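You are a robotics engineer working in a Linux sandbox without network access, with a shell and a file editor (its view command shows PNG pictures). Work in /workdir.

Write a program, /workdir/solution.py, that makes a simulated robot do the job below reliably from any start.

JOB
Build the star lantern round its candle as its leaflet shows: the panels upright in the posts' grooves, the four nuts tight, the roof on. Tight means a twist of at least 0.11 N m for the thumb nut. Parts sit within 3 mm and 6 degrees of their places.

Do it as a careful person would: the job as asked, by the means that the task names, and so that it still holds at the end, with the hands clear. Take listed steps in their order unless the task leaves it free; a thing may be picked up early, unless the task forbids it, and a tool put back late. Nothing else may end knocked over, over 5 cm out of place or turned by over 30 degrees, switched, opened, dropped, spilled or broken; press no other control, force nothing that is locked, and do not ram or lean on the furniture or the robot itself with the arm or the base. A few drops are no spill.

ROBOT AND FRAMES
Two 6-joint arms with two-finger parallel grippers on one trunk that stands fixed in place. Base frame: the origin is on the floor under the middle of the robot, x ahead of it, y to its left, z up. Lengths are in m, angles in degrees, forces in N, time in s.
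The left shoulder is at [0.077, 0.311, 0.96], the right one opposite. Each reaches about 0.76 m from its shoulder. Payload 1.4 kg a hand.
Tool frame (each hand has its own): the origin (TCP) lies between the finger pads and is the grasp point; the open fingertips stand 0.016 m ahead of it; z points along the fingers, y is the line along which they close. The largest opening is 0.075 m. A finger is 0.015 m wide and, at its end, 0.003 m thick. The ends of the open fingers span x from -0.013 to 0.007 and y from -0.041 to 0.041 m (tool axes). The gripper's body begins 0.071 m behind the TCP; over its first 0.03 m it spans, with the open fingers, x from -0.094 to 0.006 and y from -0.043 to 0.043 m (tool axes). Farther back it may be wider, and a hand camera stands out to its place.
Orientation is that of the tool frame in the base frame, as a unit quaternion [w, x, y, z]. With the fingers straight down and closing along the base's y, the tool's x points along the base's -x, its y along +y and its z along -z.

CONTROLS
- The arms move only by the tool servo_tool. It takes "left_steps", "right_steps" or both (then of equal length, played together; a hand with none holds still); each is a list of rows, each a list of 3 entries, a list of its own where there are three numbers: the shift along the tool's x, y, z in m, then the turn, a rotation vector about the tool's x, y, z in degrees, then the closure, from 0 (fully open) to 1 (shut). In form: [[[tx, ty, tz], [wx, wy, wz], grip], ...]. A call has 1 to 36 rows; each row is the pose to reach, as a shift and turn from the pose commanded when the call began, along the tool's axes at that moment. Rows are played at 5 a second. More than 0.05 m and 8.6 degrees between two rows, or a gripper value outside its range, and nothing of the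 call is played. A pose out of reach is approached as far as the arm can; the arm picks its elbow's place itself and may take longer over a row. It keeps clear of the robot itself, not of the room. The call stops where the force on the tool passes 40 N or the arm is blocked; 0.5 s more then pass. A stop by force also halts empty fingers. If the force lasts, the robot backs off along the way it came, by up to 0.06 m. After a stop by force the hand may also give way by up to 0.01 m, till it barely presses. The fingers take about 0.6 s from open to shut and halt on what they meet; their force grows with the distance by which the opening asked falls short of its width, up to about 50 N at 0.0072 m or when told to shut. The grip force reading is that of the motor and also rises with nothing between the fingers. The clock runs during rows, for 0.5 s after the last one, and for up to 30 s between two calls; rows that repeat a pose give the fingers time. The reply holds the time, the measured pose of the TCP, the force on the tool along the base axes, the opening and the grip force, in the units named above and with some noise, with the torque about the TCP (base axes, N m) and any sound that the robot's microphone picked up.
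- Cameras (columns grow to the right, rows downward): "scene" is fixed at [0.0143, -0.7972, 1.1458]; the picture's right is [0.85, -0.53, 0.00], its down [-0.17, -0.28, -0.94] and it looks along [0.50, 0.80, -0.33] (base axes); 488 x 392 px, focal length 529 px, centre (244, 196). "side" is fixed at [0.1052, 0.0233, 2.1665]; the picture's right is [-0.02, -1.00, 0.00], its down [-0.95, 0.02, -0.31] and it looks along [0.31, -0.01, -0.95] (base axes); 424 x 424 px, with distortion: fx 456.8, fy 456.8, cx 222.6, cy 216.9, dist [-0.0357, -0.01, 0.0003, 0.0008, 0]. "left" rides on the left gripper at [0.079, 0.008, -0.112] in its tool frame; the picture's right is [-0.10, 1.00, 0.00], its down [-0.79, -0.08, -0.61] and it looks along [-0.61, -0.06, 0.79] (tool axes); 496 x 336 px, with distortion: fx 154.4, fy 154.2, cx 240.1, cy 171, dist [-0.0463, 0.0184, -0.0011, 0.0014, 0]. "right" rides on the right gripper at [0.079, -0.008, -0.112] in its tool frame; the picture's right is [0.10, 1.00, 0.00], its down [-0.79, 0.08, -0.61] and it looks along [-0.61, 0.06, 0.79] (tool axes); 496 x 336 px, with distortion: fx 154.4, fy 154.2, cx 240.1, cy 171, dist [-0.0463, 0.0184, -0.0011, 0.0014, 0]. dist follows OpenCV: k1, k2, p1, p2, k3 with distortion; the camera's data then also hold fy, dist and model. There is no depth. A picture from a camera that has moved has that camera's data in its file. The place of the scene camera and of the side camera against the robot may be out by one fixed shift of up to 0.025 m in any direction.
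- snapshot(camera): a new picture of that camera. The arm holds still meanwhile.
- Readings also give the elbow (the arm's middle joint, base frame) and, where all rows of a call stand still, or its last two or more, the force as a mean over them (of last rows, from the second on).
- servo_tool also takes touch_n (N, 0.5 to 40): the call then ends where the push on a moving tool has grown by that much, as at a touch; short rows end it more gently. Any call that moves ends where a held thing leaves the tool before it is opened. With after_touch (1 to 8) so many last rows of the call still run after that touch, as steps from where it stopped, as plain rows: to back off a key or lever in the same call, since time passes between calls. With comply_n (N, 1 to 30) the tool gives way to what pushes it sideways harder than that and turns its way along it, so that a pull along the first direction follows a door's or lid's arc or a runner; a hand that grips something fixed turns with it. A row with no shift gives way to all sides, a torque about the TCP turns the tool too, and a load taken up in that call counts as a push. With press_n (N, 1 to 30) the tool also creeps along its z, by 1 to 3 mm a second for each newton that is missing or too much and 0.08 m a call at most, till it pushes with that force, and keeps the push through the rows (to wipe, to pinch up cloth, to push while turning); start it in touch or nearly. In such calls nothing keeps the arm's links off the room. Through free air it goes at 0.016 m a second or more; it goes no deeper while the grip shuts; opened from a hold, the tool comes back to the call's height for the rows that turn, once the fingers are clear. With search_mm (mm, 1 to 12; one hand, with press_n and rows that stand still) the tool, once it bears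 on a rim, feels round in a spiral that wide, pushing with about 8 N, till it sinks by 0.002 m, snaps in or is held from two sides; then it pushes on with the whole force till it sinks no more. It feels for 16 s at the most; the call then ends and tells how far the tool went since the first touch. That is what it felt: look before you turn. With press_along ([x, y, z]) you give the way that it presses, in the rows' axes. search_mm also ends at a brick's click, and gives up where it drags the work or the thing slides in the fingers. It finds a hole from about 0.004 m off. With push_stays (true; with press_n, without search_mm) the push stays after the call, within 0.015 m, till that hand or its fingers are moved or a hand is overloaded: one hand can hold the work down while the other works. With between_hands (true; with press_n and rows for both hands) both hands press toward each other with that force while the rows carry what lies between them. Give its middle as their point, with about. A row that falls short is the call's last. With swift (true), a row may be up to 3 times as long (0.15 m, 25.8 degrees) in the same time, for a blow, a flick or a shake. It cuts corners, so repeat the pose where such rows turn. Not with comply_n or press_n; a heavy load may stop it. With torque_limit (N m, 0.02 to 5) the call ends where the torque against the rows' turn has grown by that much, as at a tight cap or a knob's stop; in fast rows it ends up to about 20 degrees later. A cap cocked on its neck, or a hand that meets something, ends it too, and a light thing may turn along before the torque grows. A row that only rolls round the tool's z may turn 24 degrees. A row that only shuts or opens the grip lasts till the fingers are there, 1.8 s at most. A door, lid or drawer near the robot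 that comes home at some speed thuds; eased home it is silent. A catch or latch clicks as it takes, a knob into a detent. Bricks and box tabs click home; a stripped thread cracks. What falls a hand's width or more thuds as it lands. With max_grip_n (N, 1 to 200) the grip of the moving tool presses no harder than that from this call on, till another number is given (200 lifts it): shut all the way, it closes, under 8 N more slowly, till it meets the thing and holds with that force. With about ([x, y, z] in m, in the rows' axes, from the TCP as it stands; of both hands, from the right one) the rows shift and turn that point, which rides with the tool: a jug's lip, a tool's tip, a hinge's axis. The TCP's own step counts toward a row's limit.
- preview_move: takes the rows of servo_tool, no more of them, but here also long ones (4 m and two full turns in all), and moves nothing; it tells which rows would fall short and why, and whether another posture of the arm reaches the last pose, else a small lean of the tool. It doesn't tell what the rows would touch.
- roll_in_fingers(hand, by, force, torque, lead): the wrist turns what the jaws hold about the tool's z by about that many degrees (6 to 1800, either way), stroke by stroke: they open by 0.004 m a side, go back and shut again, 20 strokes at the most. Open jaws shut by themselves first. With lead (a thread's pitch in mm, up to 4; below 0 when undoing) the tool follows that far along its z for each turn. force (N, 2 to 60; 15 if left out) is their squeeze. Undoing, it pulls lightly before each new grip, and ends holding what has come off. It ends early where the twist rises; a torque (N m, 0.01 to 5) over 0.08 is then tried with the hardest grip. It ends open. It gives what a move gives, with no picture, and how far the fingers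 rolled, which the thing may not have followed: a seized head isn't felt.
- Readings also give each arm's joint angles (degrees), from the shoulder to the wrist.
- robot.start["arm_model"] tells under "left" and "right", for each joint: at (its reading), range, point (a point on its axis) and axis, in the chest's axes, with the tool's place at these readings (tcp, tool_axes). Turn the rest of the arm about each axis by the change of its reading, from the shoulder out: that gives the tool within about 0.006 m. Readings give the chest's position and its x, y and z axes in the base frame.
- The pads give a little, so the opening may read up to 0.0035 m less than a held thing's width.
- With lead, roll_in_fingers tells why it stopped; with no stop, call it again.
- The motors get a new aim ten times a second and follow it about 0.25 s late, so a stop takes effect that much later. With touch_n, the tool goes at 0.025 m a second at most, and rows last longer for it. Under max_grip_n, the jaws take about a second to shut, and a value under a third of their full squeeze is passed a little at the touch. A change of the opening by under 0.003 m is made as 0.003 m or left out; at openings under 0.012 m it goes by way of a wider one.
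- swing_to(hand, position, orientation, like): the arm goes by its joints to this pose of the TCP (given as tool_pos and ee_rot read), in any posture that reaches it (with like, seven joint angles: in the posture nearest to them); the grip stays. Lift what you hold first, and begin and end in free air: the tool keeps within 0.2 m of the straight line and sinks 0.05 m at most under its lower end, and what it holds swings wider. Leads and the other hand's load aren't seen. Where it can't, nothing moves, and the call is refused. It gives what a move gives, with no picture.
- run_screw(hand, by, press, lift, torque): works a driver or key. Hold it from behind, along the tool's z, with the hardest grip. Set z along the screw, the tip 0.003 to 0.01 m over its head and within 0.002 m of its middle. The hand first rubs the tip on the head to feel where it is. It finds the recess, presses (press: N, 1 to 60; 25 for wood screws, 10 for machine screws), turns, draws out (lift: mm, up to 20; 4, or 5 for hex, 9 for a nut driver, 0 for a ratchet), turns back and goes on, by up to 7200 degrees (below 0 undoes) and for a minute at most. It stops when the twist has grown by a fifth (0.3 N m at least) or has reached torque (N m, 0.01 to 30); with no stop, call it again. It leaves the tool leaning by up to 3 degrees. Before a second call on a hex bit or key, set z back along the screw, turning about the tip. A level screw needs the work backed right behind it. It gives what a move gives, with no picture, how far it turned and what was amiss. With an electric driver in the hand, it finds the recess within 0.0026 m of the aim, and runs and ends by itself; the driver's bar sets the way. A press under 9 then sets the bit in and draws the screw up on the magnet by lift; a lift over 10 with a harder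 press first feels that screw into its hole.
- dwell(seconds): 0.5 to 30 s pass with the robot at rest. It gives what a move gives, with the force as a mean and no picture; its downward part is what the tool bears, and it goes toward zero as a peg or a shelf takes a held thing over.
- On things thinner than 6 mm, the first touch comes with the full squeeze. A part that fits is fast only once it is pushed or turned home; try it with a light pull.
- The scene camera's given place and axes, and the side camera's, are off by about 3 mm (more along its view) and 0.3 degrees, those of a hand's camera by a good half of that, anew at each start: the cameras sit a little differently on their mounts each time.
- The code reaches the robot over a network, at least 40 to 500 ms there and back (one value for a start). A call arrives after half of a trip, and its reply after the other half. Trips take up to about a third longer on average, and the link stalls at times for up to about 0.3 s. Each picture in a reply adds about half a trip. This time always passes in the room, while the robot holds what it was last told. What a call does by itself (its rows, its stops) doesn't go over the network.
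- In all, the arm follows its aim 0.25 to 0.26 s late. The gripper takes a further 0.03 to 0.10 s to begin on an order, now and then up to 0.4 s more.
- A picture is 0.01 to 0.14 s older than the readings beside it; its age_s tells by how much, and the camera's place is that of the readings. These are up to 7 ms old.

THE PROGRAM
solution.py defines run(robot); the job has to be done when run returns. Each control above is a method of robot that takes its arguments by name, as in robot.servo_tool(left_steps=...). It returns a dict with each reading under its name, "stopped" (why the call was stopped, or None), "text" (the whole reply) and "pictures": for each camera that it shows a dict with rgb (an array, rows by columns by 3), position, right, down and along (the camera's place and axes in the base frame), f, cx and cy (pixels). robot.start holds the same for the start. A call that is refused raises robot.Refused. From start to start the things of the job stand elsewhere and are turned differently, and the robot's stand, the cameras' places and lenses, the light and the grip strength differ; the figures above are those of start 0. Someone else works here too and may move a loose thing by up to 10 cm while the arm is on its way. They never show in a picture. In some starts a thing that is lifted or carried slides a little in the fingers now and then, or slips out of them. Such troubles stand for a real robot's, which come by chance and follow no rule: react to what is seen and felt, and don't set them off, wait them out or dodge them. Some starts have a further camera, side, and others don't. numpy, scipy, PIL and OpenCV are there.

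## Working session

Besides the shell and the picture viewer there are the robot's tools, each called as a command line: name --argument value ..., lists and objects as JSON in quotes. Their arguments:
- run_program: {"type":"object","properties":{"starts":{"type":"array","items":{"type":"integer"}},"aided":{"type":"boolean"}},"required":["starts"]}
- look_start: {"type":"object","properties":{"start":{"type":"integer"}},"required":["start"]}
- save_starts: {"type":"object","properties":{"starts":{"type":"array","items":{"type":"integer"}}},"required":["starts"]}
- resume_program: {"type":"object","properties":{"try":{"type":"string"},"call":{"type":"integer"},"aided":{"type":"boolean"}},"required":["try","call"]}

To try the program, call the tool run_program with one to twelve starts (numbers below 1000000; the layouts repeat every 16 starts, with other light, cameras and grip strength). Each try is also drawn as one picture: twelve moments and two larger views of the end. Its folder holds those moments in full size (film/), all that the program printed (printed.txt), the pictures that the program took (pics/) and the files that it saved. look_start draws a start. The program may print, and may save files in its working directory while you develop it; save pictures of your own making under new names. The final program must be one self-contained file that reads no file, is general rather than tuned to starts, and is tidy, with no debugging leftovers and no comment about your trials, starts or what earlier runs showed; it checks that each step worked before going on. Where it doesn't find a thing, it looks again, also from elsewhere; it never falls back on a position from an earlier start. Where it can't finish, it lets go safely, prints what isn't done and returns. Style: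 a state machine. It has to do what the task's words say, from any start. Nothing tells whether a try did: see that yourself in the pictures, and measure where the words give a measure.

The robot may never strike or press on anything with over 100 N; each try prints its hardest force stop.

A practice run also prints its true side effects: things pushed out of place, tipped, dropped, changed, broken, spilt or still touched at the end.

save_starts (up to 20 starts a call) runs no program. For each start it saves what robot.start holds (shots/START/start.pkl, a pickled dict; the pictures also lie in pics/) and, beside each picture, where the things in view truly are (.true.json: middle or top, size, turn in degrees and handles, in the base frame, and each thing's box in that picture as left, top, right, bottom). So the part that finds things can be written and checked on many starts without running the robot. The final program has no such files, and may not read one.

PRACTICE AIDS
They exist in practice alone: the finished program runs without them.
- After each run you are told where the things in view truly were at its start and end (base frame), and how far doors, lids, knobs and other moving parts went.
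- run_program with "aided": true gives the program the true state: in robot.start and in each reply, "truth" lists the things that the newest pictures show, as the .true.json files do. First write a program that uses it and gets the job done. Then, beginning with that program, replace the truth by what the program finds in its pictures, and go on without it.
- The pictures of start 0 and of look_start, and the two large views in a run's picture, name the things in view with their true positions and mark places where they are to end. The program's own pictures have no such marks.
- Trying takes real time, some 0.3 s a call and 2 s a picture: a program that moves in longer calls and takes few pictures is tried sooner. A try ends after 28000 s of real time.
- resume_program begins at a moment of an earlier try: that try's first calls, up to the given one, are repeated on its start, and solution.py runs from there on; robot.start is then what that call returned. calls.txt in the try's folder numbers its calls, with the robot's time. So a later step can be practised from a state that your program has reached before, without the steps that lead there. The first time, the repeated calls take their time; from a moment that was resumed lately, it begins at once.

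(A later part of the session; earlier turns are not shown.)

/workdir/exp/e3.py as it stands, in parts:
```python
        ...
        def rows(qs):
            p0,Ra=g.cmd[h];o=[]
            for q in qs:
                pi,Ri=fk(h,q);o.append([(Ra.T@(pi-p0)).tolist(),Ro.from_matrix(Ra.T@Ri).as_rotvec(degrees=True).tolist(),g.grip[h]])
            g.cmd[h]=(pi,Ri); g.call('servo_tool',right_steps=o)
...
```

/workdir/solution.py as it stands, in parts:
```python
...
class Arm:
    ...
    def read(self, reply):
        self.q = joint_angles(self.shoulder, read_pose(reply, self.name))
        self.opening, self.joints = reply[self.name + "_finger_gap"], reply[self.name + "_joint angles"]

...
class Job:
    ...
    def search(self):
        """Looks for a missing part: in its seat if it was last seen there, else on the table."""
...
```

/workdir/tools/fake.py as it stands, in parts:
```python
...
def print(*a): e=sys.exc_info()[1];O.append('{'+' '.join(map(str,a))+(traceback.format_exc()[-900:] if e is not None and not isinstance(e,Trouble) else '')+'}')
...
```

run_program --starts '[208,210,211,212,213,214,215,217,220,221,222,223]' --aided true

```text
start 208: the program ran to its end; ended at 883 s after 427 calls; force stops 0; side effects: none; picture: runs/020_start208/film.png
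truly, at the start (base frame, m): lantern base middle [0.569, -0.149, 0.807], turned -121.0 degrees; candle cup middle [0.43, -0.051, 0.757], turned -159.0 degrees; battery candle middle [0.412, 0.316, 0.769], turned -164.0 degrees; grooved post middle [0.515, 0.16, 0.791], turned -90.0 degrees; star panel middle [0.514, 0.27, 0.793], turned -90.0 degrees; grooved post middle [0.515, 0.1, 0.791], turned 0.0 degrees; star panel middle [0.556, 0.27, 0.793], turned -90.0 degrees; grooved post middle [0.59, 0.16, 0.791], turned -90.0 degrees; star panel middle [0.598, 0.27, 0.793], turned -90.0 degrees; grooved post middle [0.59, 0.1, 0.791], turned -180.0 degrees; star panel middle [0.64, 0.27, 0.793], turned -90.0 degrees; top frame middle [0.605, -0.32, 0.762], turned -90.0 degrees; lantern roof middle [0.43, -0.422, 0.769], turned -155.0 degrees; thumb nut middle [0.44, -0.296, 0.757], turned 120.0 degrees; thumb nut middle [0.46, -0.118, 0.757], turned -100.0 degrees; thumb nut middle [0.459, 0.073, 0.757], turned 152.0 degrees
truly, at the end (base frame, m): lantern base middle [0.38, 0.107, 0.807], turned -121.0 degrees; candle cup middle [0.43, -0.051, 0.757], turned -159.0 degrees; battery candle middle [0.412, 0.316, 0.769], turned -164.0 degrees; grooved post middle [0.366, 0.165, 0.805], turned -121.0 degrees; star panel middle [0.516, 0.27, 0.793], turned -90.0 degrees; grooved post middle [0.394, 0.05, 0.805], turned 59.0 degrees; star panel middle [0.558, 0.27, 0.793], turned -90.0 degrees; grooved post middle [0.59, 0.16, 0.791], turned -90.0 degrees; star panel middle [0.6, 0.27, 0.793], turned -90.0 degrees; grooved post middle [0.59, 0.1, 0.791], turned 180.0 degrees; star panel middle [0.642, 0.27, 0.793], turned -90.0 degrees; top frame middle [0.38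, 0.108, 0.852], turned -31.0 degrees; lantern roof middle [0.43, -0.424, 0.768], turned -157.0 degrees; thumb nut middle [0.44, -0.296, 0.757], turned 120.0 degrees; thumb nut middle [0.46, -0.118, 0.757], turned -100.0 degrees; thumb nut middle [0.365, 0.165, 0.864], turned 162.0 degrees

start 210: the program ran to its end; ended at 893 s after 403 calls; force stops 0; side effects: none; picture: runs/020_start210/film.png
truly, at the start (base frame, m): lantern base middle [0.505, 0.02, 0.807], turned -90.0 degrees; candle cup middle [0.326, 0.25, 0.757], turned -21.0 degrees; battery candle middle [0.615, 0.444, 0.756], turned 9.0 degrees; grooved post middle [0.465, 0.21, 0.791], turned -90.0 degrees; star panel middle [0.464, 0.32, 0.793], turned -90.0 degrees; grooved post middle [0.465, 0.15, 0.791], turned 0.0 degrees; star panel middle [0.506, 0.32, 0.793], turned -90.0 degrees; grooved post middle [0.54, 0.21, 0.791], turned -90.0 degrees; star panel middle [0.548, 0.32, 0.793], turned -90.0 degrees; grooved post middle [0.54, 0.15, 0.791], turned -180.0 degrees; star panel middle [0.59, 0.32, 0.793], turned -90.0 degrees; top frame middle [0.555, -0.27, 0.762], turned -90.0 degrees; lantern roof middle [0.424, -0.239, 0.771], turned 10.0 degrees; thumb nut middle [0.325, 0.122, 0.757], turned -109.0 degrees; thumb nut middle [0.438, -0.31, 0.757], turned 167.0 degrees; thumb nut middle [0.46, -0.075, 0.757], turned 167.0 degrees
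truly, at the end (base frame, m): lantern base middle [0.369, -0.029, 0.807], turned -127.0 degrees; candle cup middle [0.326, 0.25, 0.757], turned -21.0 degrees; battery candle middle [0.615, 0.444, 0.756], turned 9.0 degrees; grooved post middle [0.428, -0.021, 0.805], turned 143.0 degrees; star panel middle [0.465, 0.32, 0.793], turned -90.0 degrees; grooved post middle [0.311, -0.038, 0.805], turned -37.0 degrees; star panel middle [0.507, 0.32, 0.793], turned -90.0 degrees; grooved post middle [0.54, 0.21, 0.791], turned -90.0 degrees; star panel middle [0.549, 0.32, 0.793], turned -90.0 degrees; grooved post middle [0.54, 0.15, 0.791], turned 180.0 degrees; star panel middle [0.591, 0.32, 0.793], turned -90.0 degrees; top frame middle [0.37, -0.029, 0.852], turned -36.0 degrees; lantern roof middle [0.424, -0.239, 0.771], turned 10.0 degrees; thumb nut middle [0.311, -0.038, 0.864], turned 155.0 degrees; thumb nut middle [0.438, -0.31, 0.757], turned 167.0 degrees; thumb nut middle [0.46, -0.075, 0.757], turned 167.0 degrees

start 211: the program ran to its end; ended at 1503 s after 545 calls; force stops 0; side effects: lantern top is still touched; picture: runs/020_start211/film.png
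truly, at the start (base frame, m): lantern base middle [0.522, 0.017, 0.807], turned -17.0 degrees; candle cup middle [0.299, 0.091, 0.755], turned -144.0 degrees; battery candle middle [0.393, 0.315, 0.769], turned 117.0 degrees; grooved post middle [0.464, 0.177, 0.791], turned -89.0 degrees; star panel middle [0.461, 0.287, 0.793], turned -89.0 degrees; grooved post middle [0.465, 0.117, 0.791], turned 1.0 degrees; star panel middle [0.503, 0.287, 0.793], turned -89.0 degrees; grooved post middle [0.539, 0.178, 0.791], turned -89.0 degrees; star panel middle [0.545, 0.288, 0.793], turned -89.0 degrees; grooved post middle [0.54, 0.118, 0.791], turned -179.0 degrees; star panel middle [0.587, 0.289, 0.793], turned -89.0 degrees; top frame middle [0.563, -0.302, 0.762], turned -89.0 degrees; lantern roof middle [0.329, -0.203, 0.771], turned 108.0 degrees; thumb nut middle [0.335, -0.317, 0.757], turned 55.0 degrees; thumb nut middle [0.471, -0.131, 0.757], turned -86.0 degrees; thumb nut middle [0.468, -0.215, 0.757], turned 101.0 degrees
truly, at the end (base frame, m): lantern base middle [0.248, 0.115, 0.789], turned 107.0 degrees; candle cup middle [0.332, 0.19, 0.757], turned -107.0 degrees; battery candle middle [0.393, 0.315, 0.769], turned 117.0 degrees; grooved post middle [0.298, 0.089, 0.808], turned 107.0 degrees; star panel middle [0.463, 0.287, 0.793], turned -89.0 degrees; grooved post middle [0.198, 0.142, 0.768], turned -73.0 degrees; star panel middle [0.505, 0.287, 0.793], turned -89.0 degrees; grooved post middle [0.539, 0.178, 0.791], turned -89.0 degrees; star panel middle [0.547, 0.288, 0.793], turned -89.0 degrees; grooved post middle [0.54, 0.118, 0.791], turned -179.0 degrees; star panel middle [0.589, 0.289, 0.793], turned -89.0 degrees;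 top frame middle [0.231, 0.115, 0.831], turned -161.0 degrees; lantern roof middle [0.329, -0.203, 0.771], turned 108.0 degrees; thumb nut middle [0.335, -0.317, 0.757], turned 55.0 degrees; thumb nut middle [0.471, -0.131, 0.757], turned -86.0 degrees; thumb nut middle [0.468, -0.215, 0.757], turned 101.0 degrees

start 212: the program ran to its end; ended at 1066 s after 473 calls; force stops 0; side effects: none; picture: runs/020_start212/film.png
truly, at the start (base frame, m): lantern base middle [0.475, 0.14, 0.807], turned 151.0 degrees; candle cup middle [0.45, -0.07, 0.757], turned -8.0 degrees; battery candle middle [0.363, 0.113, 0.769], turned 91.0 degrees; grooved post middle [0.512, 0.313, 0.791], turned -90.0 degrees; star panel middle [0.511, 0.423, 0.793], turned -90.0 degrees; grooved post middle [0.512, 0.253, 0.791], turned 0.0 degrees; star panel middle [0.553, 0.423, 0.793], turned -90.0 degrees; grooved post middle [0.587, 0.313, 0.791], turned -90.0 degrees; star panel middle [0.595, 0.423, 0.793], turned -90.0 degrees; grooved post middle [0.587, 0.253, 0.791], turned 180.0 degrees; star panel middle [0.637, 0.423, 0.793], turned -90.0 degrees; top frame middle [0.601, -0.167, 0.762], turned -90.0 degrees; lantern roof middle [0.411, -0.238, 0.771], turned -88.0 degrees; thumb nut middle [0.414, -0.143, 0.757], turned 160.0 degrees; thumb nut middle [0.525, 0.007, 0.757], turned -149.0 degrees; thumb nut middle [0.564, 0.02, 0.757], turned 47.0 degrees
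truly, at the end (base frame, m): lantern base middle [0.397, 0.145, 0.807], turned 154.0 degrees; candle cup middle [0.45, -0.07, 0.757], turned -8.0 degrees; battery candle middle [0.382, 0.269, 0.769], turned 119.0 degrees; grooved post middle [0.34, 0.125, 0.805], turned -26.0 degrees; star panel middle [0.513, 0.423, 0.793], turned -90.0 degrees; grooved post middle [0.453, 0.165, 0.805], turned 154.0 degrees; star panel middle [0.555, 0.423, 0.793], turned -90.0 degrees; grooved post middle [0.587, 0.313, 0.791], turned -90.0 degrees; star panel middle [0.597, 0.423, 0.793], turned -90.0 degrees; grooved post middle [0.587, 0.253, 0.791], turned 180.0 degrees; star panel middle [0.639, 0.423, 0.793], turned -90.0 degrees; top frame middle [0.398, 0.146, 0.852], turned -116.0 degrees; lantern roof middle [0.411, -0.238, 0.771], turned -88.0 degrees; thumb nut middle [0.414, -0.143, 0.757], turned 160.0 degrees; thumb nut middle [0.453, 0.165, 0.864], turned 95.0 degrees; thumb nut middle [0.563, 0.02, 0.757], turned 47.0 degrees

start 213: the program ran to its end; ended at 1155 s after 511 calls; force stops 0; side effects: none; picture: runs/020_start213/film.png
truly, at the start (base frame, m): lantern base middle [0.526, 0.139, 0.807], turned -142.0 degrees; candle cup middle [0.365, 0.05, 0.757], turned -27.0 degrees; battery candle middle [0.401, 0.133, 0.769], turned 63.0 degrees; grooved post middle [0.515, 0.31, 0.791], turned -90.0 degrees; star panel middle [0.514, 0.42, 0.793], turned -90.0 degrees; grooved post middle [0.515, 0.25, 0.791], turned 0.0 degrees; star panel middle [0.556, 0.42, 0.793], turned -90.0 degrees; grooved post middle [0.59, 0.31, 0.791], turned -90.0 degrees; star panel middle [0.598, 0.42, 0.793], turned -90.0 degrees;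 grooved post middle [0.59, 0.25, 0.791], turned -180.0 degrees; star panel middle [0.64, 0.42, 0.793], turned -90.0 degrees; top frame middle [0.605, -0.17, 0.762], turned -90.0 degrees; lantern roof middle [0.381, -0.195, 0.771], turned 75.0 degrees; thumb nut middle [0.463, 0.319, 0.757], turned -124.0 degrees; thumb nut middle [0.343, 0.143, 0.751], turned -126.0 degrees; thumb nut middle [0.505, -0.122, 0.757], turned -153.0 degrees
truly, at the end (base frame, m): lantern base middle [0.383, 0.108, 0.807], turned 146.0 degrees; candle cup middle [0.385, 0.265, 0.757], turned 9.0 degrees; battery candle middle [0.385, 0.369, 0.769], turned 100.0 degrees; grooved post middle [0.372, 0.167, 0.805], turned -124.0 degrees; star panel middle [0.515, 0.42, 0.793], turned -90.0 degrees; grooved post middle [0.395, 0.05, 0.805], turned 56.0 degrees; star panel middle [0.557, 0.42, 0.793], turned -90.0 degrees; grooved post middle [0.59, 0.31, 0.791], turned -90.0 degrees; star panel middle [0.599, 0.42, 0.793], turned -90.0 degrees; grooved post middle [0.59, 0.25, 0.791], turned 180.0 degrees; star panel middle [0.641, 0.42, 0.793], turned -90.0 degrees; top frame middle [0.383, 0.108, 0.852], turned -35.0 degrees; lantern roof middle [0.381, -0.195, 0.771], turned 75.0 degrees; thumb nut middle [0.372, 0.166, 0.864], turned 146.0 degrees; thumb nut middle [0.37, -0.006, 0.757], turned 137.0 degrees; thumb nut middle [0.505, -0.122, 0.757], turned -153.0 degrees

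start 214: the program ran to its end; ended at 1209 s after 523 calls; force stops 0; side effects: none; picture: runs/020_start214/film.png
truly, at the start (base frame, m): lantern base middle [0.58, 0.039, 0.807], turned -169.0 degrees; candle cup middle [0.39, 0.339, 0.757], turned -138.0 degrees; battery candle middle [0.394, 0.119, 0.769], turned -48.0 degrees; grooved post middle [0.515, 0.21, 0.791], turned -90.0 degrees; star panel middle [0.514, 0.32, 0.793], turned -90.0 degrees; grooved post middle [0.515, 0.15, 0.791], turned 0.0 degrees; star panel middle [0.556, 0.32, 0.793], turned -90.0 degrees; grooved post middle [0.59, 0.21, 0.791], turned -90.0 degrees; star panel middle [0.598, 0.32, 0.793], turned -90.0 degrees; grooved post middle [0.59, 0.15, 0.791], turned -180.0 degrees; star panel middle [0.64, 0.32, 0.793], turned -90.0 degrees; top frame middle [0.605, -0.27, 0.762], turned -90.0 degrees; lantern roof middle [0.451, -0.232, 0.771], turned 33.0 degrees; thumb nut middle [0.431, -0.336, 0.757], turned 117.0 degrees; thumb nut middle [0.338, -0.105, 0.748], turned 176.0 degrees; thumb nut middle [0.435, -0.058, 0.757], turned 45.0 degrees
truly, at the end (base frame, m): lantern base middle [0.431, 0.104, 0.807], turned 155.0 degrees; candle cup middle [0.39, 0.339, 0.757], turned -138.0 degrees; battery candle middle [0.414, 0.256, 0.769], turned -21.0 degrees; grooved post middle [0.376, 0.083, 0.805], turned -23.0 degrees; star panel middle [0.515, 0.32, 0.793], turned -90.0 degrees; grooved post middle [0.487, 0.124, 0.805], turned 155.0 degrees; star panel middle [0.557, 0.32, 0.793], turned -90.0 degrees; grooved post middle [0.59, 0.21, 0.791], turned -90.0 degrees; star panel middle [0.599, 0.32, 0.793], turned -90.0 degrees; grooved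 post middle [0.59, 0.15, 0.791], turned 180.0 degrees; star panel middle [0.641, 0.32, 0.793], turned -90.0 degrees; top frame middle [0.432, 0.103, 0.852], turned -25.0 degrees; lantern roof middle [0.451, -0.232, 0.771], turned 33.0 degrees; thumb nut middle [0.431, -0.336, 0.757], turned 117.0 degrees; thumb nut middle [0.338, -0.105, 0.748], turned 176.0 degrees; thumb nut middle [0.435, -0.058, 0.757], turned 45.0 degrees

start 215: the program ran to its end; ended at 996 s after 426 calls; force stops 0; side effects: none; picture: runs/020_start215/film.png
truly, at the start (base frame, m): lantern base middle [0.529, 0.013, 0.807], turned 154.0 degrees; candle cup middle [0.412, 0.388, 0.757], turned -145.0 degrees; battery candle middle [0.379, 0.152, 0.769], turned -154.0 degrees; grooved post middle [0.474, 0.246, 0.791], turned -91.0 degrees; star panel middle [0.476, 0.356, 0.793], turned -91.0 degrees; grooved post middle [0.473, 0.186, 0.791], turned -1.0 degrees; star panel middle [0.518, 0.355, 0.793], turned -91.0 degrees; grooved post middle [0.549, 0.244, 0.791], turned -91.0 degrees; star panel middle [0.56, 0.354, 0.793], turned -91.0 degrees; grooved post middle [0.548, 0.184, 0.791], turned 179.0 degrees; star panel middle [0.602, 0.353, 0.793], turned -91.0 degrees; top frame middle [0.553, -0.236, 0.762], turned -91.0 degrees; lantern roof middle [0.35, -0.256, 0.771], turned 51.0 degrees; thumb nut middle [0.363, 0.043, 0.757], turned -114.0 degrees; thumb nut middle [0.347, -0.058, 0.757], turned 122.0 degrees; thumb nut middle [0.463, -0.266, 0.757], turned 29.0 degrees
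truly, at the end (base frame, m): lantern base middle [0.374, 0.091, 0.807], turned 160.0 degrees; candle cup middle [0.412, 0.388, 0.757], turned -145.0 degrees; battery candle middle [0.374, 0.234, 0.769], turned -147.0 degrees; grooved post middle [0.349, 0.145, 0.805], turned -110.0 degrees; star panel middle [0.477, 0.356, 0.793], turned -91.0 degrees; grooved post middle [0.399, 0.037, 0.805], turned 70.0 degrees; star panel middle [0.519, 0.355, 0.793], turned -91.0 degrees; grooved post middle [0.549, 0.244, 0.791], turned -91.0 degrees; star panel middle [0.561, 0.354, 0.793], turned -91.0 degrees; grooved post middle [0.548, 0.184, 0.791], turned 179.0 degrees; star panel middle [0.603, 0.353, 0.793], turned -91.0 degrees; top frame middle [0.374, 0.091, 0.852], turned -110.0 degrees; lantern roof middle [0.35, -0.256, 0.771], turned 51.0 degrees; thumb nut middle [0.349, 0.145, 0.864], turned -108.0 degrees; thumb nut middle [0.349, -0.132, 0.757], turned 126.0 degrees; thumb nut middle [0.463, -0.266, 0.757], turned 29.0 degrees

start 217: the program ran to its end; ended at 1200 s after 425 calls; force stops 0; side effects: none; picture: runs/020_start217/film.png
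truly, at the start (base frame, m): lantern base middle [0.498, -0.019, 0.807], turned 95.0 degrees; candle cup middle [0.385, -0.02, 0.757], turned -132.0 degrees; battery candle middle [0.438, 0.251, 0.769], turned 114.0 degrees; grooved post middle [0.514, 0.154, 0.791], turned -91.0 degrees; star panel middle [0.515, 0.264, 0.793], turned -91.0 degrees; grooved post middle [0.513, 0.094, 0.791], turned -1.0 degrees; star panel middle [0.557, 0.263, 0.793], turned -91.0 degrees; grooved post middle [0.589, 0.153, 0.791], turned -91.0 degrees; star panel middle [0.599, 0.263, 0.793], turned -91.0 degrees; grooved post middle [0.588, 0.093, 0.791], turned 179.0 degrees; star panel middle [0.641, 0.262, 0.793], turned -91.0 degrees; top frame middle [0.594, -0.327, 0.762], turned -91.0 degrees; lantern roof middle [0.538, -0.2, 0.771], turned -101.0 degrees; thumb nut middle [0.386, -0.326, 0.757], turned -59.0 degrees; thumb nut middle [0.453, -0.156, 0.757], turned 114.0 degrees; thumb nut middle [0.553, 0.091, 0.757], turned -18.0 degrees
truly, at the end (base frame, m): lantern base middle [0.424, 0.134, 0.807], turned 74.0 degrees; candle cup middle [0.385, -0.02, 0.757], turned -132.0 degrees; battery candle middle [0.438, 0.251, 0.769], turned 114.0 degrees; grooved post middle [0.395, 0.186, 0.805], turned -106.0 degrees; star panel middle [0.517, 0.264, 0.793], turned -91.0 degrees; grooved post middle [0.453, 0.082, 0.805], turned 74.0 degrees; star panel middle [0.559, 0.263, 0.793], turned -91.0 degrees; grooved post middle [0.589, 0.153, 0.791], turned -91.0 degrees; star panel middle [0.6, 0.263, 0.793], turned -91.0 degrees; grooved post middle [0.587, 0.093, 0.791], turned 179.0 degrees; star panel middle [0.642, 0.262, 0.793], turned -91.0 degrees; top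 frame middle [0.424, 0.134, 0.852], turned -16.0 degrees; lantern roof middle [0.538, -0.2, 0.771], turned -101.0 degrees; thumb nut middle [0.385, -0.326, 0.757], turned -59.0 degrees; thumb nut middle [0.453, -0.156, 0.757], turned 114.0 degrees; thumb nut middle [0.452, 0.081, 0.864], turned 82.0 degrees

start 220: the program ran to its end; ended at 2061 s after 643 calls; force stops 0; side effects: lantern base on the floor; lantern post1 on the floor; lantern top on the floor; picture: runs/020_start220/film.png
truly, at the start (base frame, m): lantern base middle [0.524, -0.116, 0.807], turned -170.0 degrees; candle cup middle [0.305, -0.152, 0.757], turned 130.0 degrees; battery candle middle [0.304, 0.129, 0.769], turned -39.0 degrees; grooved post middle [0.457, 0.102, 0.791], turned -89.0 degrees; star panel middle [0.454, 0.212, 0.793], turned -89.0 degrees; grooved post middle [0.458, 0.042, 0.791], turned 1.0 degrees; star panel middle [0.496, 0.213, 0.793], turned -89.0 degrees; grooved post middle [0.532, 0.104, 0.791], turned -89.0 degrees; star panel middle [0.538, 0.214, 0.793], turned -89.0 degrees; grooved post middle [0.533, 0.044, 0.791], turned -179.0 degrees; star panel middle [0.58, 0.214, 0.793], turned -89.0 degrees; top frame middle [0.555, -0.376, 0.762], turned -89.0 degrees; lantern roof middle [0.447, -0.413, 0.771], turned 169.0 degrees; thumb nut middle [0.345, -0.35, 0.757], turned 34.0 degrees; thumb nut middle [0.385, -0.13, 0.757], turned -70.0 degrees; thumb nut middle [0.372, -0.255, 0.757], turned 106.0 degrees
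truly, at the end (base frame, m): lantern base middle [0.439, 0.254, 0.061], turned -158.0 degrees; candle cup middle [0.305, -0.152, 0.757], turned 130.0 degrees; battery candle middle [0.304, 0.129, 0.769], turned -39.0 degrees; grooved post middle [0.424, 0.294, 0.103], turned -120.0 degrees; star panel middle [0.455, 0.212, 0.793], turned -89.0 degrees; grooved post middle [0.455, 0.215, 0.018], turned 21.0 degrees; star panel middle [0.497, 0.213, 0.793], turned -89.0 degrees; grooved post middle [0.532, 0.104, 0.791], turned -89.0 degrees; star panel middle [0.539, 0.214, 0.793], turned -89.0 degrees; grooved post middle [0.533, 0.044, 0.791], turned -179.0 degrees; star panel middle [0.581, 0.214, 0.793], turned -89.0 degrees; top frame middle [0.397, 0.236, 0.061], turned -68.0 degrees; lantern roof middle [0.447, -0.413, 0.771], turned 169.0 degrees; thumb nut middle [0.345, -0.35, 0.757], turned 34.0 degrees; thumb nut middle [0.385, -0.13, 0.757], turned -70.0 degrees; thumb nut middle [0.372, -0.255, 0.757], turned 106.0 degrees

start 221: the program ran to its end; ended at 1071 s after 473 calls; force stops 0; side effects: none; picture: runs/020_start221/film.png
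truly, at the start (base frame, m): lantern base middle [0.509, -0.164, 0.807], turned -96.0 degrees; candle cup middle [0.392, -0.094, 0.757], turned -30.0 degrees; battery candle middle [0.326, 0.243, 0.769], turned -149.0 degrees; grooved post middle [0.465, 0.11, 0.791], turned -90.0 degrees; star panel middle [0.464, 0.22, 0.793], turned -90.0 degrees; grooved post middle [0.465, 0.05, 0.791], turned 0.0 degrees; star panel middle [0.506, 0.22, 0.793], turned -90.0 degrees; grooved post middle [0.54, 0.11, 0.791], turned -90.0 degrees; star panel middle [0.548, 0.22, 0.793], turned -90.0 degrees; grooved post middle [0.54, 0.05, 0.791], turned -180.0 degrees; star panel middle [0.59, 0.22, 0.793], turned -90.0 degrees; top frame middle [0.555, -0.37, 0.762], turned -90.0 degrees; lantern roof middle [0.338, -0.373, 0.771], turned 82.0 degrees; thumb nut middle [0.328, 0.099, 0.757], turned 89.0 degrees; thumb nut middle [0.452, -0.006, 0.757], turned -85.0 degrees; thumb nut middle [0.482, -0.473, 0.748], turned 29.0 degrees
truly, at the end (base frame, m): lantern base middle [0.366, 0.02, 0.807], turned -125.0 degrees; candle cup middle [0.392, -0.094, 0.757], turned -30.0 degrees; battery candle middle [0.326, 0.243, 0.769], turned -149.0 degrees; grooved post middle [0.308, 0.01, 0.805], turned -35.0 degrees; star panel middle [0.465, 0.22, 0.793], turned -90.0 degrees; grooved post middle [0.425, 0.03, 0.805], turned 145.0 degrees; star panel middle [0.507, 0.22, 0.793], turned -90.0 degrees; grooved post middle [0.54, 0.11, 0.791], turned -90.0 degrees; star panel middle [0.549, 0.22, 0.793], turned -90.0 degrees; grooved post middle [0.54, 0.05, 0.791], turned 180.0 degrees; star panel middle [0.591, 0.22, 0.793], turned -90.0 degrees; top frame middle [0.367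, 0.02, 0.852], turned -35.0 degrees; lantern roof middle [0.338, -0.373, 0.771], turned 82.0 degrees; thumb nut middle [0.38, 0.185, 0.757], turned 155.0 degrees; thumb nut middle [0.308, 0.01, 0.864], turned 162.0 degrees; thumb nut middle [0.482, -0.473, 0.748], turned 29.0 degrees

start 222: the program ran to its end; ended at 990 s after 448 calls; force stops 0; side effects: none; picture: runs/020_start222/film.png
truly, at the start (base frame, m): lantern base middle [0.561, -0.124, 0.807], turned 65.0 degrees; candle cup middle [0.406, 0.006, 0.757], turned -148.0 degrees; battery candle middle [0.462, 0.083, 0.769], turned -104.0 degrees; grooved post middle [0.507, 0.136, 0.791], turned -90.0 degrees; star panel middle [0.506, 0.246, 0.793], turned -90.0 degrees; grooved post middle [0.507, 0.076, 0.791], turned 0.0 degrees; star panel middle [0.548, 0.246, 0.793], turned -90.0 degrees; grooved post middle [0.582, 0.136, 0.791], turned -90.0 degrees; star panel middle [0.59, 0.246, 0.793], turned -90.0 degrees; grooved post middle [0.582, 0.076, 0.791], turned -180.0 degrees; star panel middle [0.632, 0.246, 0.793], turned -90.0 degrees; top frame middle [0.597, -0.344, 0.762], turned -90.0 degrees; lantern roof middle [0.362, -0.362, 0.771], turned 93.0 degrees; thumb nut middle [0.366, -0.139, 0.757], turned 58.0 degrees; thumb nut middle [0.472, -0.334, 0.757], turned 144.0 degrees; thumb nut middle [0.458, -0.296, 0.757], turned -81.0 degrees
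truly, at the end (base frame, m): lantern base middle [0.396, 0.129, 0.807], turned 82.0 degrees; candle cup middle [0.406, 0.006, 0.757], turned -148.0 degrees; battery candle middle [0.407, 0.27, 0.769], turned 174.0 degrees; grooved post middle [0.36, 0.176, 0.805], turned -98.0 degrees; star panel middle [0.507, 0.246, 0.793], turned -90.0 degrees; grooved post middle [0.432, 0.081, 0.805], turned 81.0 degrees; star panel middle [0.549, 0.246, 0.793], turned -90.0 degrees; grooved post middle [0.582, 0.136, 0.791], turned -90.0 degrees; star panel middle [0.591, 0.246, 0.793], turned -90.0 degrees; grooved post middle [0.582, 0.076, 0.791], turned -180.0 degrees; star panel middle [0.633, 0.246, 0.793], turned -90.0 degrees; top frame middle [0.396, 0.129, 0.852], turned -9.0 degrees; lantern roof middle [0.362, -0.362, 0.771], turned 93.0 degrees; thumb nut middle [0.361, 0.177, 0.864], turned 18.0 degrees; thumb nut middle [0.472, -0.334, 0.757], turned 144.0 degrees; thumb nut middle [0.458, -0.296, 0.757], turned -81.0 degrees

start 223: the program ran to its end; ended at 1125 s after 452 calls; force stops 0; side effects: none; picture: runs/020_start223/film.png
truly, at the start (base frame, m): lantern base middle [0.503, -0.072, 0.807], turned -92.0 degrees; candle cup middle [0.426, 0.256, 0.757], turned 138.0 degrees; battery candle middle [0.523, 0.196, 0.769], turned -92.0 degrees; grooved post middle [0.522, 0.153, 0.791], turned -89.0 degrees; star panel middle [0.52, 0.263, 0.793], turned -89.0 degrees; grooved post middle [0.523, 0.093, 0.791], turned 1.0 degrees; star panel middle [0.562, 0.263, 0.793], turned -89.0 degrees; grooved post middle [0.597, 0.154, 0.791], turned -89.0 degrees; star panel middle [0.604, 0.264, 0.793], turned -89.0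 degrees; grooved post middle [0.598, 0.094, 0.791], turned -179.0 degrees; star panel middle [0.646, 0.264, 0.793], turned -89.0 degrees; top frame middle [0.617, -0.326, 0.762], turned -89.0 degrees; lantern roof middle [0.381, -0.336, 0.771], turned 4.0 degrees; thumb nut middle [0.503, -0.197, 0.757], turned 156.0 degrees; thumb nut middle [0.455, 0.044, 0.757], turned 167.0 degrees; thumb nut middle [0.403, -0.438, 0.748], turned -123.0 degrees
truly, at the end (base frame, m): lantern base middle [0.428, 0.12, 0.807], turned -117.0 degrees; candle cup middle [0.426, 0.256, 0.757], turned 138.0 degrees; battery candle middle [0.39, 0.316, 0.769], turned -88.0 degrees; grooved post middle [0.372, 0.101, 0.805], turned -27.0 degrees; star panel middle [0.521, 0.263, 0.793], turned -89.0 degrees; grooved post middle [0.485, 0.138, 0.805], turned 153.0 degrees; star panel middle [0.563, 0.263, 0.793], turned -89.0 degrees; grooved post middle [0.597, 0.153, 0.791], turned -89.0 degrees; star panel middle [0.605, 0.263, 0.793], turned -89.0 degrees; grooved post middle [0.598, 0.093, 0.791], turned -179.0 degrees; star panel middle [0.647, 0.264, 0.793], turned -89.0 degrees; top frame middle [0.429, 0.12, 0.852], turned -27.0 degrees; lantern roof middle [0.381, -0.336, 0.771], turned 4.0 degrees; thumb nut middle [0.503, -0.198, 0.757], turned 156.0 degrees; thumb nut middle [0.372, 0.101, 0.864], turned -141.0 degrees; thumb nut middle [0.403, -0.438, 0.748], turned -123.0 degrees
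```

```bash
cd /workdir; cp solution_019.py solution.py; cat > tools/lab.py <<'E'
# lab.py run... : one line per tightening sweep
import sys,re,numpy as np
for run in sys.argv[1:]:
    L=open(f'/workdir/runs/{run}/out.txt').read().split('\n');print('==',run,L[0]);rows=[];o=''
    for l in L:
        if l.startswith('#') and ' tighten nut' in l: o=l.split()[0]+' '+l.split()[6][0];rows=[];sp=[]
        elif 'MODE' in l: o+=' '+l.split()[1]
        elif 'START' in l: o+=' '+l.strip()[6:]
        elif re.match(r'\s+twist#',l):
            g=re.search(r'M\[(.*?)\] F\[(.*?)\]',l);rows.append([float(x) for x in (g[1]+' '+g[2]).split()])
        elif 'spun#' in l: sp.append(re.search(r'spin(\S+)',l)[1])
        elif 'RESULT' in l or (l.startswith('setback') and o):
            if rows:
                r=np.array(rows);m=r.mean(0);M,F=m[:3],m[3:];cp=np.array([-(M[1]+.125*F[0]),M[0]-.125*F[1]])/F[2]*1e3
                o+=f' F{F.round(1)} cp{cp.round()} spin{",".join(sp)} | '+' '.join(str(round(x*100)) for x in r[:,2])
            print(o,'=>',l.strip()[:90]);o='';rows=[]
        elif l.startswith('setback') or 'CRASH' in l: print('   ',l[:150])
E
python tools/lab.py $(ls runs | grep ^020_) | cut -c1-330
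```

```text
== 020_start208 208 ['FL'] [0.45, 0.8, 0.15, 'old', 0.45]
#322 l 0.45 T[405 119 807] yaw-96.0 tilt0 nut-c[-37 46] first-114 F[-0.6 -0.2 10.5] cp[-0.  3.] spin0.2,0.9,1.2,5.7,12.2,11.9 | 19 16 17 16 14 8 18 18 19 20 22 17 19 18 16 18 15 13 9 25 20 12 => RESULT 0.45 screw [393 112 807] yaw-108.0 tilt0
#365 l 0.45 T[385 108 807] yaw-116.0 tilt0 nut-c[-20 56] first-114 F[-1.  0.  9.] cp[ 8. -1.] spin0.5 | 26 => RESULT 0.45 choose [385 108 807] yaw-116.0 tilt0
#375 l 0.8 T[385 108 807] yaw-116.0 tilt0 nut-c[-19 56] first-114 F[-0.5  0.5 10. ] cp[-3. -9.] spin1.3 | 24 28 => RESULT 0.8 choose [383 108 807] yaw-117.0 tilt0
#389 l 0.15 T[383 108 807] yaw-118.0 tilt0 nut-c[-18 57] first-114 F[0.  0.5 9. ] cp[-8.  1.] spin1.6 | 17 29 => RESULT 0.15 choose [382 108 807] yaw-119.0 tilt0
#403 l old T[382 108 807] yaw-119.0 tilt0 nut-c[-17 57] first-114 F[-1.  0.  8.] cp[-11.  20.] spin0.8 | 31 => RESULT old choose [381 108 807] yaw-119.0 tilt0
#415 l 0.45 T[381 108 807] yaw-120.0 tilt0 nut-c[-16 57] first-114 F[-2.   1.   9.5] cp[ 17. -14.] spin1.4 | 24 27 => RESULT 0.45 choose [380 107 807] yaw-121.0 tilt0
== 020_start210 210 ['FR'] [0.45, 0.8, 0.15, 'old', 0.45]
#301 l 0.45 T[357 3 807] yaw-95.0 tilt0 nut-c[-45 -38] first-114 F[-0.4  1.4  9.9] cp[ 7. -9.] spin1.2,5.9,6.7 | 20 22 14 20 15 21 25 13 => RESULT 0.45 choose [362 -3 807] yaw-101.0 tilt0
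#321 l 0.8 T[362 -3 807] yaw-101.0 tilt0 nut-c[-50 -33] first-114 F[-0.5  2.2  9.8] cp[ 11. -17.] spin1.6,6.0 | 23 23 24 16 18 23 => RESULT 0.8 choose [365 -8 807] yaw-107.0 tilt0
#340 l 0.15 T[365 -8 807] yaw-107.0 tilt0 nut-c[-53 -28] first-114 F[-0.5  0.2  9.8] cp[ 8. 11.] spin1.0,2.5 | 20 21 16 26 => RESULT 0.15 choose [366 -11 807] yaw-110.0 tilt0
#357 l old T[366 -11 807] yaw-110.0 tilt0 nut-c[-54 -25] first-114 F[-0.7  1.1  5.9] cp[-3. -8.] spin3.6,13.8,13.7 | 6 5 6 6 7 16 7 => RESULT old screw [370 -26 807] yaw-123.0 tilt0
#377 l 0.45 T[369 -26 807] yaw-123.0 tilt0 nut-c[-58 -12] first-114 F[-0.5  0.9  8.5] cp[11. -4.] spin-0.2,0.1,2.5,3.2 | 5 2 2 -4 4 18 10 21 22 19 21 22 18 => RESULT 0.45 choose [369 -29 807] yaw-127.0 tilt0
== 020_start211 211 ['FL'] [0.45, 'old', 0.15, 0.8, 0.45]
    setback in insert: the nut does not go in
#352 l 0.45 T[374 55 807] yaw-90.0 tilt0 nut-c[-42 42] first-114 F[-1.   0.3  7.9] cp[3. 3.] spin2.5,10.3,10.0 | 10 12 13 9 14 14 4 => RESULT 0.45 screw [364 47 807] yaw-100.0 tilt0
#377 l 0.45 T[352 40 807] yaw-113.0 tilt0 nut-c[-23 55] first-114 F[-0.9  0.1 10.7] cp[-5. -2.] spin2.1,8.6,8.4 | 18 18 18 16 3 21 15 => RESULT 0.45 screw [343 37 807] yaw-121.0 tilt0
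#402 l 0.45 T[343 37 807] yaw-121.0 tilt0 nut-c[-14 58] first-114 F[-0.6  0.7 10.1] cp[-8. -6.] spin3.7,10.9,10.6 | 5 14 16 14 12 14 11 => RESULT 0.45 screw [331 35 807] yaw-131.0 tilt0
#427 l 0.45 => setback in tighten: the base is not where it was
    setback in search: a base is nowhere to be seen
    setback in search: a base is nowhere to be seen
== 020_start212 212 ['BL'] [0.45, 0.8, 0.15, 'old', 0.45]
#323 l 0.45 T[401 133 807] yaw165.0 tilt0 nut-c[52 30] first-114 F[-2.   0.7  7.2] cp[ 29. -13.] spin0.1,0.6,1.4 | -2 -2 3 9 20 22 21 21 29 => RESULT 0.45 choose [401 134 807] yaw164.0 tilt0
#343 l 0.8 T[401 134 807] yaw164.0 tilt0 nut-c[52 30] first-114 F[-2.4  0.2  7.5] cp[30. -8.] spin0.1,0.4,0.3 | 0 -3 0 -2 12 23 22 31 => RESULT 0.8 choose [401 135 807] yaw163.0 tilt0
#365 l 0.15 T[401 135 807] yaw163.0 tilt0 nut-c[53 29] first-114 F[-1.5  0.5  8.6] cp[16. -3.] spin0.2,0.6,2.3 | 2 -3 -4 -2 6 18 22 24 18 23 29 => RESULT 0.15 choose [400 137 807] yaw161.0 tilt0
#390 l old T[400 137 807] yaw161.0 tilt0 nut-c[54 27] first-114 F[-1.8  1.1  5.8] cp[  4. -15.] spin0.2,0.2,0.2 | 6 -1 -1 -3 0 8 20 18 21 29 => RESULT old choose [400 137 807] yaw161.0 tilt0
#413 l 0.45 T[400 136 807] yaw161.0 tilt0 nut-c[54 27] first-114 F[-0.7 -0.   7.8] cp[ 3. -2.] spin0.0,0.1,-0.1,0.9,2.9,3.1,4.8,6.1,7.7,7.4 | 7 4 1 -2 -3 6 4 12 13 18 11 14 12 13 19 16 15 13 10 16 16 12 12 15 18 13 15 13 14 15 20 14 12 17 20 14 14 15 18 15 18 13 => RESULT 0.45 screw [396 145 807] yaw154.0 tilt0
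== 020_start213 213 ['FL'] [0.45, 'old', 0.15, 0.8, 0.45]
#359 l 0.45 T[418 129 807] yaw-180.0 tilt0 nut-c[-42 42] first-114 F[-0.8  0.1 10. ] cp[-6.  7.] spin0.6,4.0,8.4,8.4 | 13 14 12 15 16 20 9 20 12 21 11 10 => RESULT 0.45 screw [411 122 807] yaw172.0 tilt0
#390 l 0.45 T[411 122 807] yaw172.0 tilt0 nut-c[-36 47] first-114 F[-0.2 -0.1 10.7] cp[-13.   5.] spin0.1,0.4,3.7 | 2 3 7 11 18 17 21 19 25 18 20 3 => RESULT 0.45 choose [407 120 807] yaw169.0 tilt0
#413 l old T[407 120 807] yaw169.0 tilt0 nut-c[-33 49] first-114 F[-1.2  1.8  9.2] cp[-13. -17.] spin0.4,0.5,0.9 | 12 6 9 6 3 4 12 19 21 20 24 28 => RESULT old choose [407 118 807] yaw168.0 tilt0
#438 l 0.15 T[407 118 807] yaw168.0 tilt0 nut-c[-32 50] first-114 F[-0.9  0.5  7.3] cp[ 1. -1.] spin0.4,0.5,0.6,5.7,13.9,13.8 | 12 11 12 14 12 8 12 9 3 4 9 12 15 19 5 6 12 14 8 15 10 6 => RESULT 0.15 screw [392 111 807] yaw154.0 tilt0
#473 l 0.8 T[392 111 807] yaw154.0 tilt0 nut-c[-20 56] first-114 F[-1.4  0.   8.6] cp[5. 4.] spin2.0,7.6,7.2 | 19 14 8 5 10 25 15 => RESULT 0.8 screw [385 108 807] yaw147.0 tilt0
#490 l 0.45 T[384 109 807] yaw147.0 tilt0 nut-c[-12 58] first-114 F[-1.2  0.8  9.1] cp[  7. -10.] spin0.0,1.4,1.1 | -1 9 16 13 17 21 13 23 27 => RESULT 0.45 choose [383 108 807] yaw146.0 tilt0
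== 020_start214 214 ['FR'] [0.45, 0.8, 0.15, 'old', 0.45]
    setback in insert: the post does not go in
    setback in carry: stopped in row 7 (left hand): the held thing left the tool; the commanded pose is now the measured one
#414 l 0.45 T[419 128 807] yaw178.0 tilt0 nut-c[-43 -40] first-120 F[-1.1  1.2  9.2] cp[ 4. -8.] spin1.8,3.2,3.2 | 13 16 16 15 17 19 20 20 23 27 => RESULT 0.45 choose [421 125 807] yaw175.0 tilt0
#435 l 0.8 T[421 125 807] yaw175.0 tilt0 nut-c[-45 -38] first-120 F[-0.7  1.6  9.3] cp[ -1. -11.] spin-0.3,1.8,5.0,4.8 | -5 -7 5 17 19 16 15 19 18 22 24 21 23 => RESULT 0.8 choose [424 121 807] yaw170.0 tilt0
#463 l 0.15 T[424 121 807] yaw170.0 tilt0 nut-c[-48 -34] first-120 F[-1.7  1.   7.9] cp[19. -5.] spin-0.0,0.3,0.7,0.4 | 12 12 11 1 -1 -3 2 15 19 23 22 24 28 => RESULT 0.15 choose [424 120 807] yaw170.0 tilt0
#491 l old T[424 120 807] yaw170.0 tilt0 nut-c[-49 -34] first-120 F[-0.9  1.7  6.6] cp[-14. -19.] spin3.4,14.2,14.2 | 1 7 10 7 7 5 6 => RESULT old screw [432 104 807] yaw156.0 tilt0
#511 l 0.45 T[431 104 807] yaw156.0 tilt0 nut-c[-55 -21] first-120 F[-0.5  0.5  8. ] cp[-8.  4.] spin0.3 | 24 26 => RESULT 0.45 choose [431 104 807] yaw155.0 tilt0
== 020_start215 215 ['FL'] [0.45, 'old', 0.15, 0.8, 0.45]
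#357 l 0.45 T[376 92 807] yaw162.0 tilt0 nut-c[-27 53] first-114 F[-1.   0.5  9.5] cp[ -2. -12.] spin0.3 | 17 28 => RESULT 0.45 choose [376 92 807] yaw162.0 tilt0
#368 l old T[376 92 807] yaw162.0 tilt0 nut-c[-26 53] first-114 F[0.  1.  9.5] cp[-33.  -6.] spin0.4 | 24 26 => RESULT old choose [376 92 807] yaw162.0 tilt0
#381 l 0.15 T[376 92 807] yaw162.0 tilt0 nut-c[-26 54] first-114 F[-0.5 -0.5  9.5] cp[-14.  10.] spin0.3 | 18 26 => RESULT 0.15 choose [376 91 807] yaw162.0 tilt0
#392 l 0.8 T[376 91 807] yaw162.0 tilt0 nut-c[-26 54] first-114 F[-1.   0.2 10.5] cp[-5. -7.] spin0.6,1.2 | 22 22 23 32 => RESULT 0.8 choose [375 91 807] yaw160.0 tilt0
#409 l 0.45 T[375 91 807] yaw160.0 tilt0 nut-c[-24 54] first-114 F[-1.   1.  10.7] cp[ -3. -15.] spin0.6,0.4 | 25 21 29 => RESULT 0.45 choose [374 91 807] yaw160.0 tilt0
== 020_start217 217 ['BR'] [0.45, 'old', 0.15, 0.8, 0.45]
#307 l 0.45 T[412 125 807] yaw88.0 tilt0 nut-c[40 -44] first-114 F[0.2 0.2 7.1] cp[-10.  -1.] spin0.2,5.9,8.5 | 0 2 6 8 11 9 9 13 18 28 => RESULT 0.45 choose [420 131 807] yaw79.0 tilt0
#328 l old T[420 131 807] yaw79.0 tilt0 nut-c[33 -49] first-114 F[-0.9  0.7  5.4] cp[-2. -4.] spin0.5,0.3,2.2 | 13 12 12 3 -2 1 2 8 9 21 24 29 => RESULT old choose [422 132 807] yaw77.0 tilt0
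#353 l 0.15 T[422 132 807] yaw77.0 tilt0 nut-c[31 -51] first-114 F[-0.6  0.4  9. ] cp[ 3. -1.] spin2.3,2.5,2.4,2.5,2.7,2.9,3.0,3.1,3.0,3.1,3.1 | 9 17 19 24 11 12 11 6 6 -1 9 14 14 14 9 11 7 14 10 17 11 17 15 18 17 19 15 21 19 17 21 18 20 20 21 18 22 18 18 18 20 23 19 14 21 20 22 20 18 19 21 22 => RESULT 0.15 choose [424 134 807]
== 020_start220 220 ['FL'] [0.45, 0.8, 0.15, 'old', 0.45]
#298 l 0.45 => setback in tighten: the base is not where it was
    setback in search: a base is nowhere to be seen
    setback in search: a base is nowhere to be seen
    setback in search: a base is nowhere to be seen
    setback in search: a base is nowhere to be seen
    setback in search: a base is nowhere to be seen
    setback in search: a base is nowhere to be seen
== 020_start221 221 ['FR'] [0.45, 'old', 0.15, 0.8, 0.45]
    setback in lift: stopped in row 6 (left hand): the held thing left the tool; the commanded pose is now the measured one
#380 l 0.45 T[355 48 807] yaw-97.0 tilt0 nut-c[-47 -36] first-114 F[-1.   1.5  8.2] cp[ 10. -16.] spin0.8,3.0 | 20 20 21 20 21 20 => RESULT 0.45 choose [356 45 807] yaw-100.0 tilt0
#396 l old T[356 45 807] yaw-100.0 tilt0 nut-c[-49 -34] first-114 F[-1.7  1.6  7.7] cp[ 5. -2.] spin2.1,8.6,8.6 | 14 23 19 23 12 12 20 => RESULT old screw [361 37 807] yaw-108.0 tilt0
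#416 l 0.15 T[361 37 807] yaw-108.0 tilt0 nut-c[-53 -26] first-114 F[-0.6  1.2  9. ] cp[ -4. -12.] spin1.0,3.9 | 19 24 21 16 27 => RESULT 0.15 choose [362 34 807] yaw-112.0 tilt0
#431 l 0.8 T[362 34 807] yaw-112.0 tilt0 nut-c[-55 -23] first-114 F[0.  2.1 7.6] cp[ -0. -31.] spin1.8,10.1,9.9 | 9 12 14 7 12 14 14 => RESULT 0.8 screw [366 23 807] yaw-122.0 tilt0
#451 l 0.45 T[366 23 807] yaw-122.0 tilt0 nut-c[-58 -14] first-114 F[-0.8  1.3  8. ] cp[ 14. -19.] spin0.1,1.4,2.9 | -1 4 -2 6 12 19 24 23 21 12 => RESULT 0.45 choose [366 20 807] yaw-125.0 tilt0
== 020_start222 222 ['FL'] [0.45, 0.8, 0.15, 'old', 0.45]
#344 l 0.45 T[404 137 807] yaw91.0 tilt0 nut-c[-40 43] first-120 F[-0.3  0.  11.5] cp[-8.  6.] spin0.6,2.3,5.9,7.4 | 16 18 19 17 20 16 23 20 15 17 21 21 25 13 => RESULT 0.45 choose [398 131 807] yaw84.0 tilt0
#370 l 0.8 T[398 131 807] yaw84.0 tilt0 nut-c[-35 48] first-120 F[-0.7  0.6 10.4] cp[-2. -9.] spin0.3,0.6 | 8 15 15 23 24 25 20 => RESULT 0.8 choose [398 130 807] yaw83.0 tilt0
#390 l 0.15 T[398 131 807] yaw83.0 tilt0 nut-c[-34 49] first-120 F[-0.9  0.  10.1] cp[2. 6.] spin0.1,0.4 | -3 5 14 17 23 24 27 => RESULT 0.15 choose [398 130 807] yaw83.0 tilt0
#410 l old T[397 130 807] yaw83.0 tilt0 nut-c[-33 49] first-120 F[-1.3  1.8  9.5] cp[ -3. -21.] spin0.1,0.2 | 0 0 8 11 19 29 => RESULT old choose [398 130 807] yaw83.0 tilt0
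#428 l 0.45 T[397 130 807] yaw83.0 tilt0 nut-c[-33 49] first-114 F[-1.4  0.   9.5] cp[7. 4.] spin0.2,1.2,1.4 | 12 14 18 18 22 20 22 26 => RESULT 0.45 choose [396 129 807] yaw82.0 tilt0
== 020_start223 223 ['FR'] [0.45, 'old', 0.15, 0.8, 0.45]
#311 l 0.45 T[418 145 807] yaw-92.0 tilt0 nut-c[-42 -42] first-114 F[-0.4  0.5  8.5] cp[-5.  2.] spin1.0,6.7,7.5,7.2 | 11 17 14 10 10 16 12 9 5 6 2 -2 => RESULT 0.45 screw [422 138 807] yaw-99.0 tilt0
#341 l 0.45 T[421 138 807] yaw-101.0 tilt0 nut-c[-48 -35] first-114 F[-1.4  1.8  9. ] cp[ 15. -18.] spin1.2,2.7 | 10 15 19 17 26 => RESULT 0.45 choose [423 135 807] yaw-103.0 tilt0
#357 l old T[423 135 807] yaw-103.0 tilt0 nut-c[-49 -33] first-114 F[-1.3  1.1  7. ] cp[-9. -2.] spin0.7,11.3,11.1 | 3 7 6 7 8 4 9 => RESULT old screw [428 122 807] yaw-114.0 tilt0
#377 l 0.15 T[428 122 807] yaw-114.0 tilt0 nut-c[-54 -23] first-114 F[-1.7  0.7  7.4] cp[31. -6.] spin0.1,0.2,0.5 | 12 0 1 0 -2 8 14 18 21 26 => RESULT 0.15 choose [428 122 807] yaw-115.0 tilt0
#399 l 0.8 T[428 122 807] yaw-115.0 tilt0 nut-c[-55 -23] first-114 F[-1.1  1.3  8.5] cp[17. -9.] spin0.1,-0.0,1.1 | 12 5 6 -2 -4 -5 12 12 19 26 => RESULT 0.8 choose [428 120 807] yaw-116.0 tilt0
#423 l 0.45 T[428 121 807] yaw-116.0 tilt0 nut-c[-55 -22] first-114 F[-1.7  1.3  8.9] cp[21. -8.] spin0.2,0.1,0.9,0.9 | 9 10 4 2 -4 -1 3 18 21 25 23 23 23 => RESULT 0.45 choose [428 120 807] yaw-117.0 tilt0
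```

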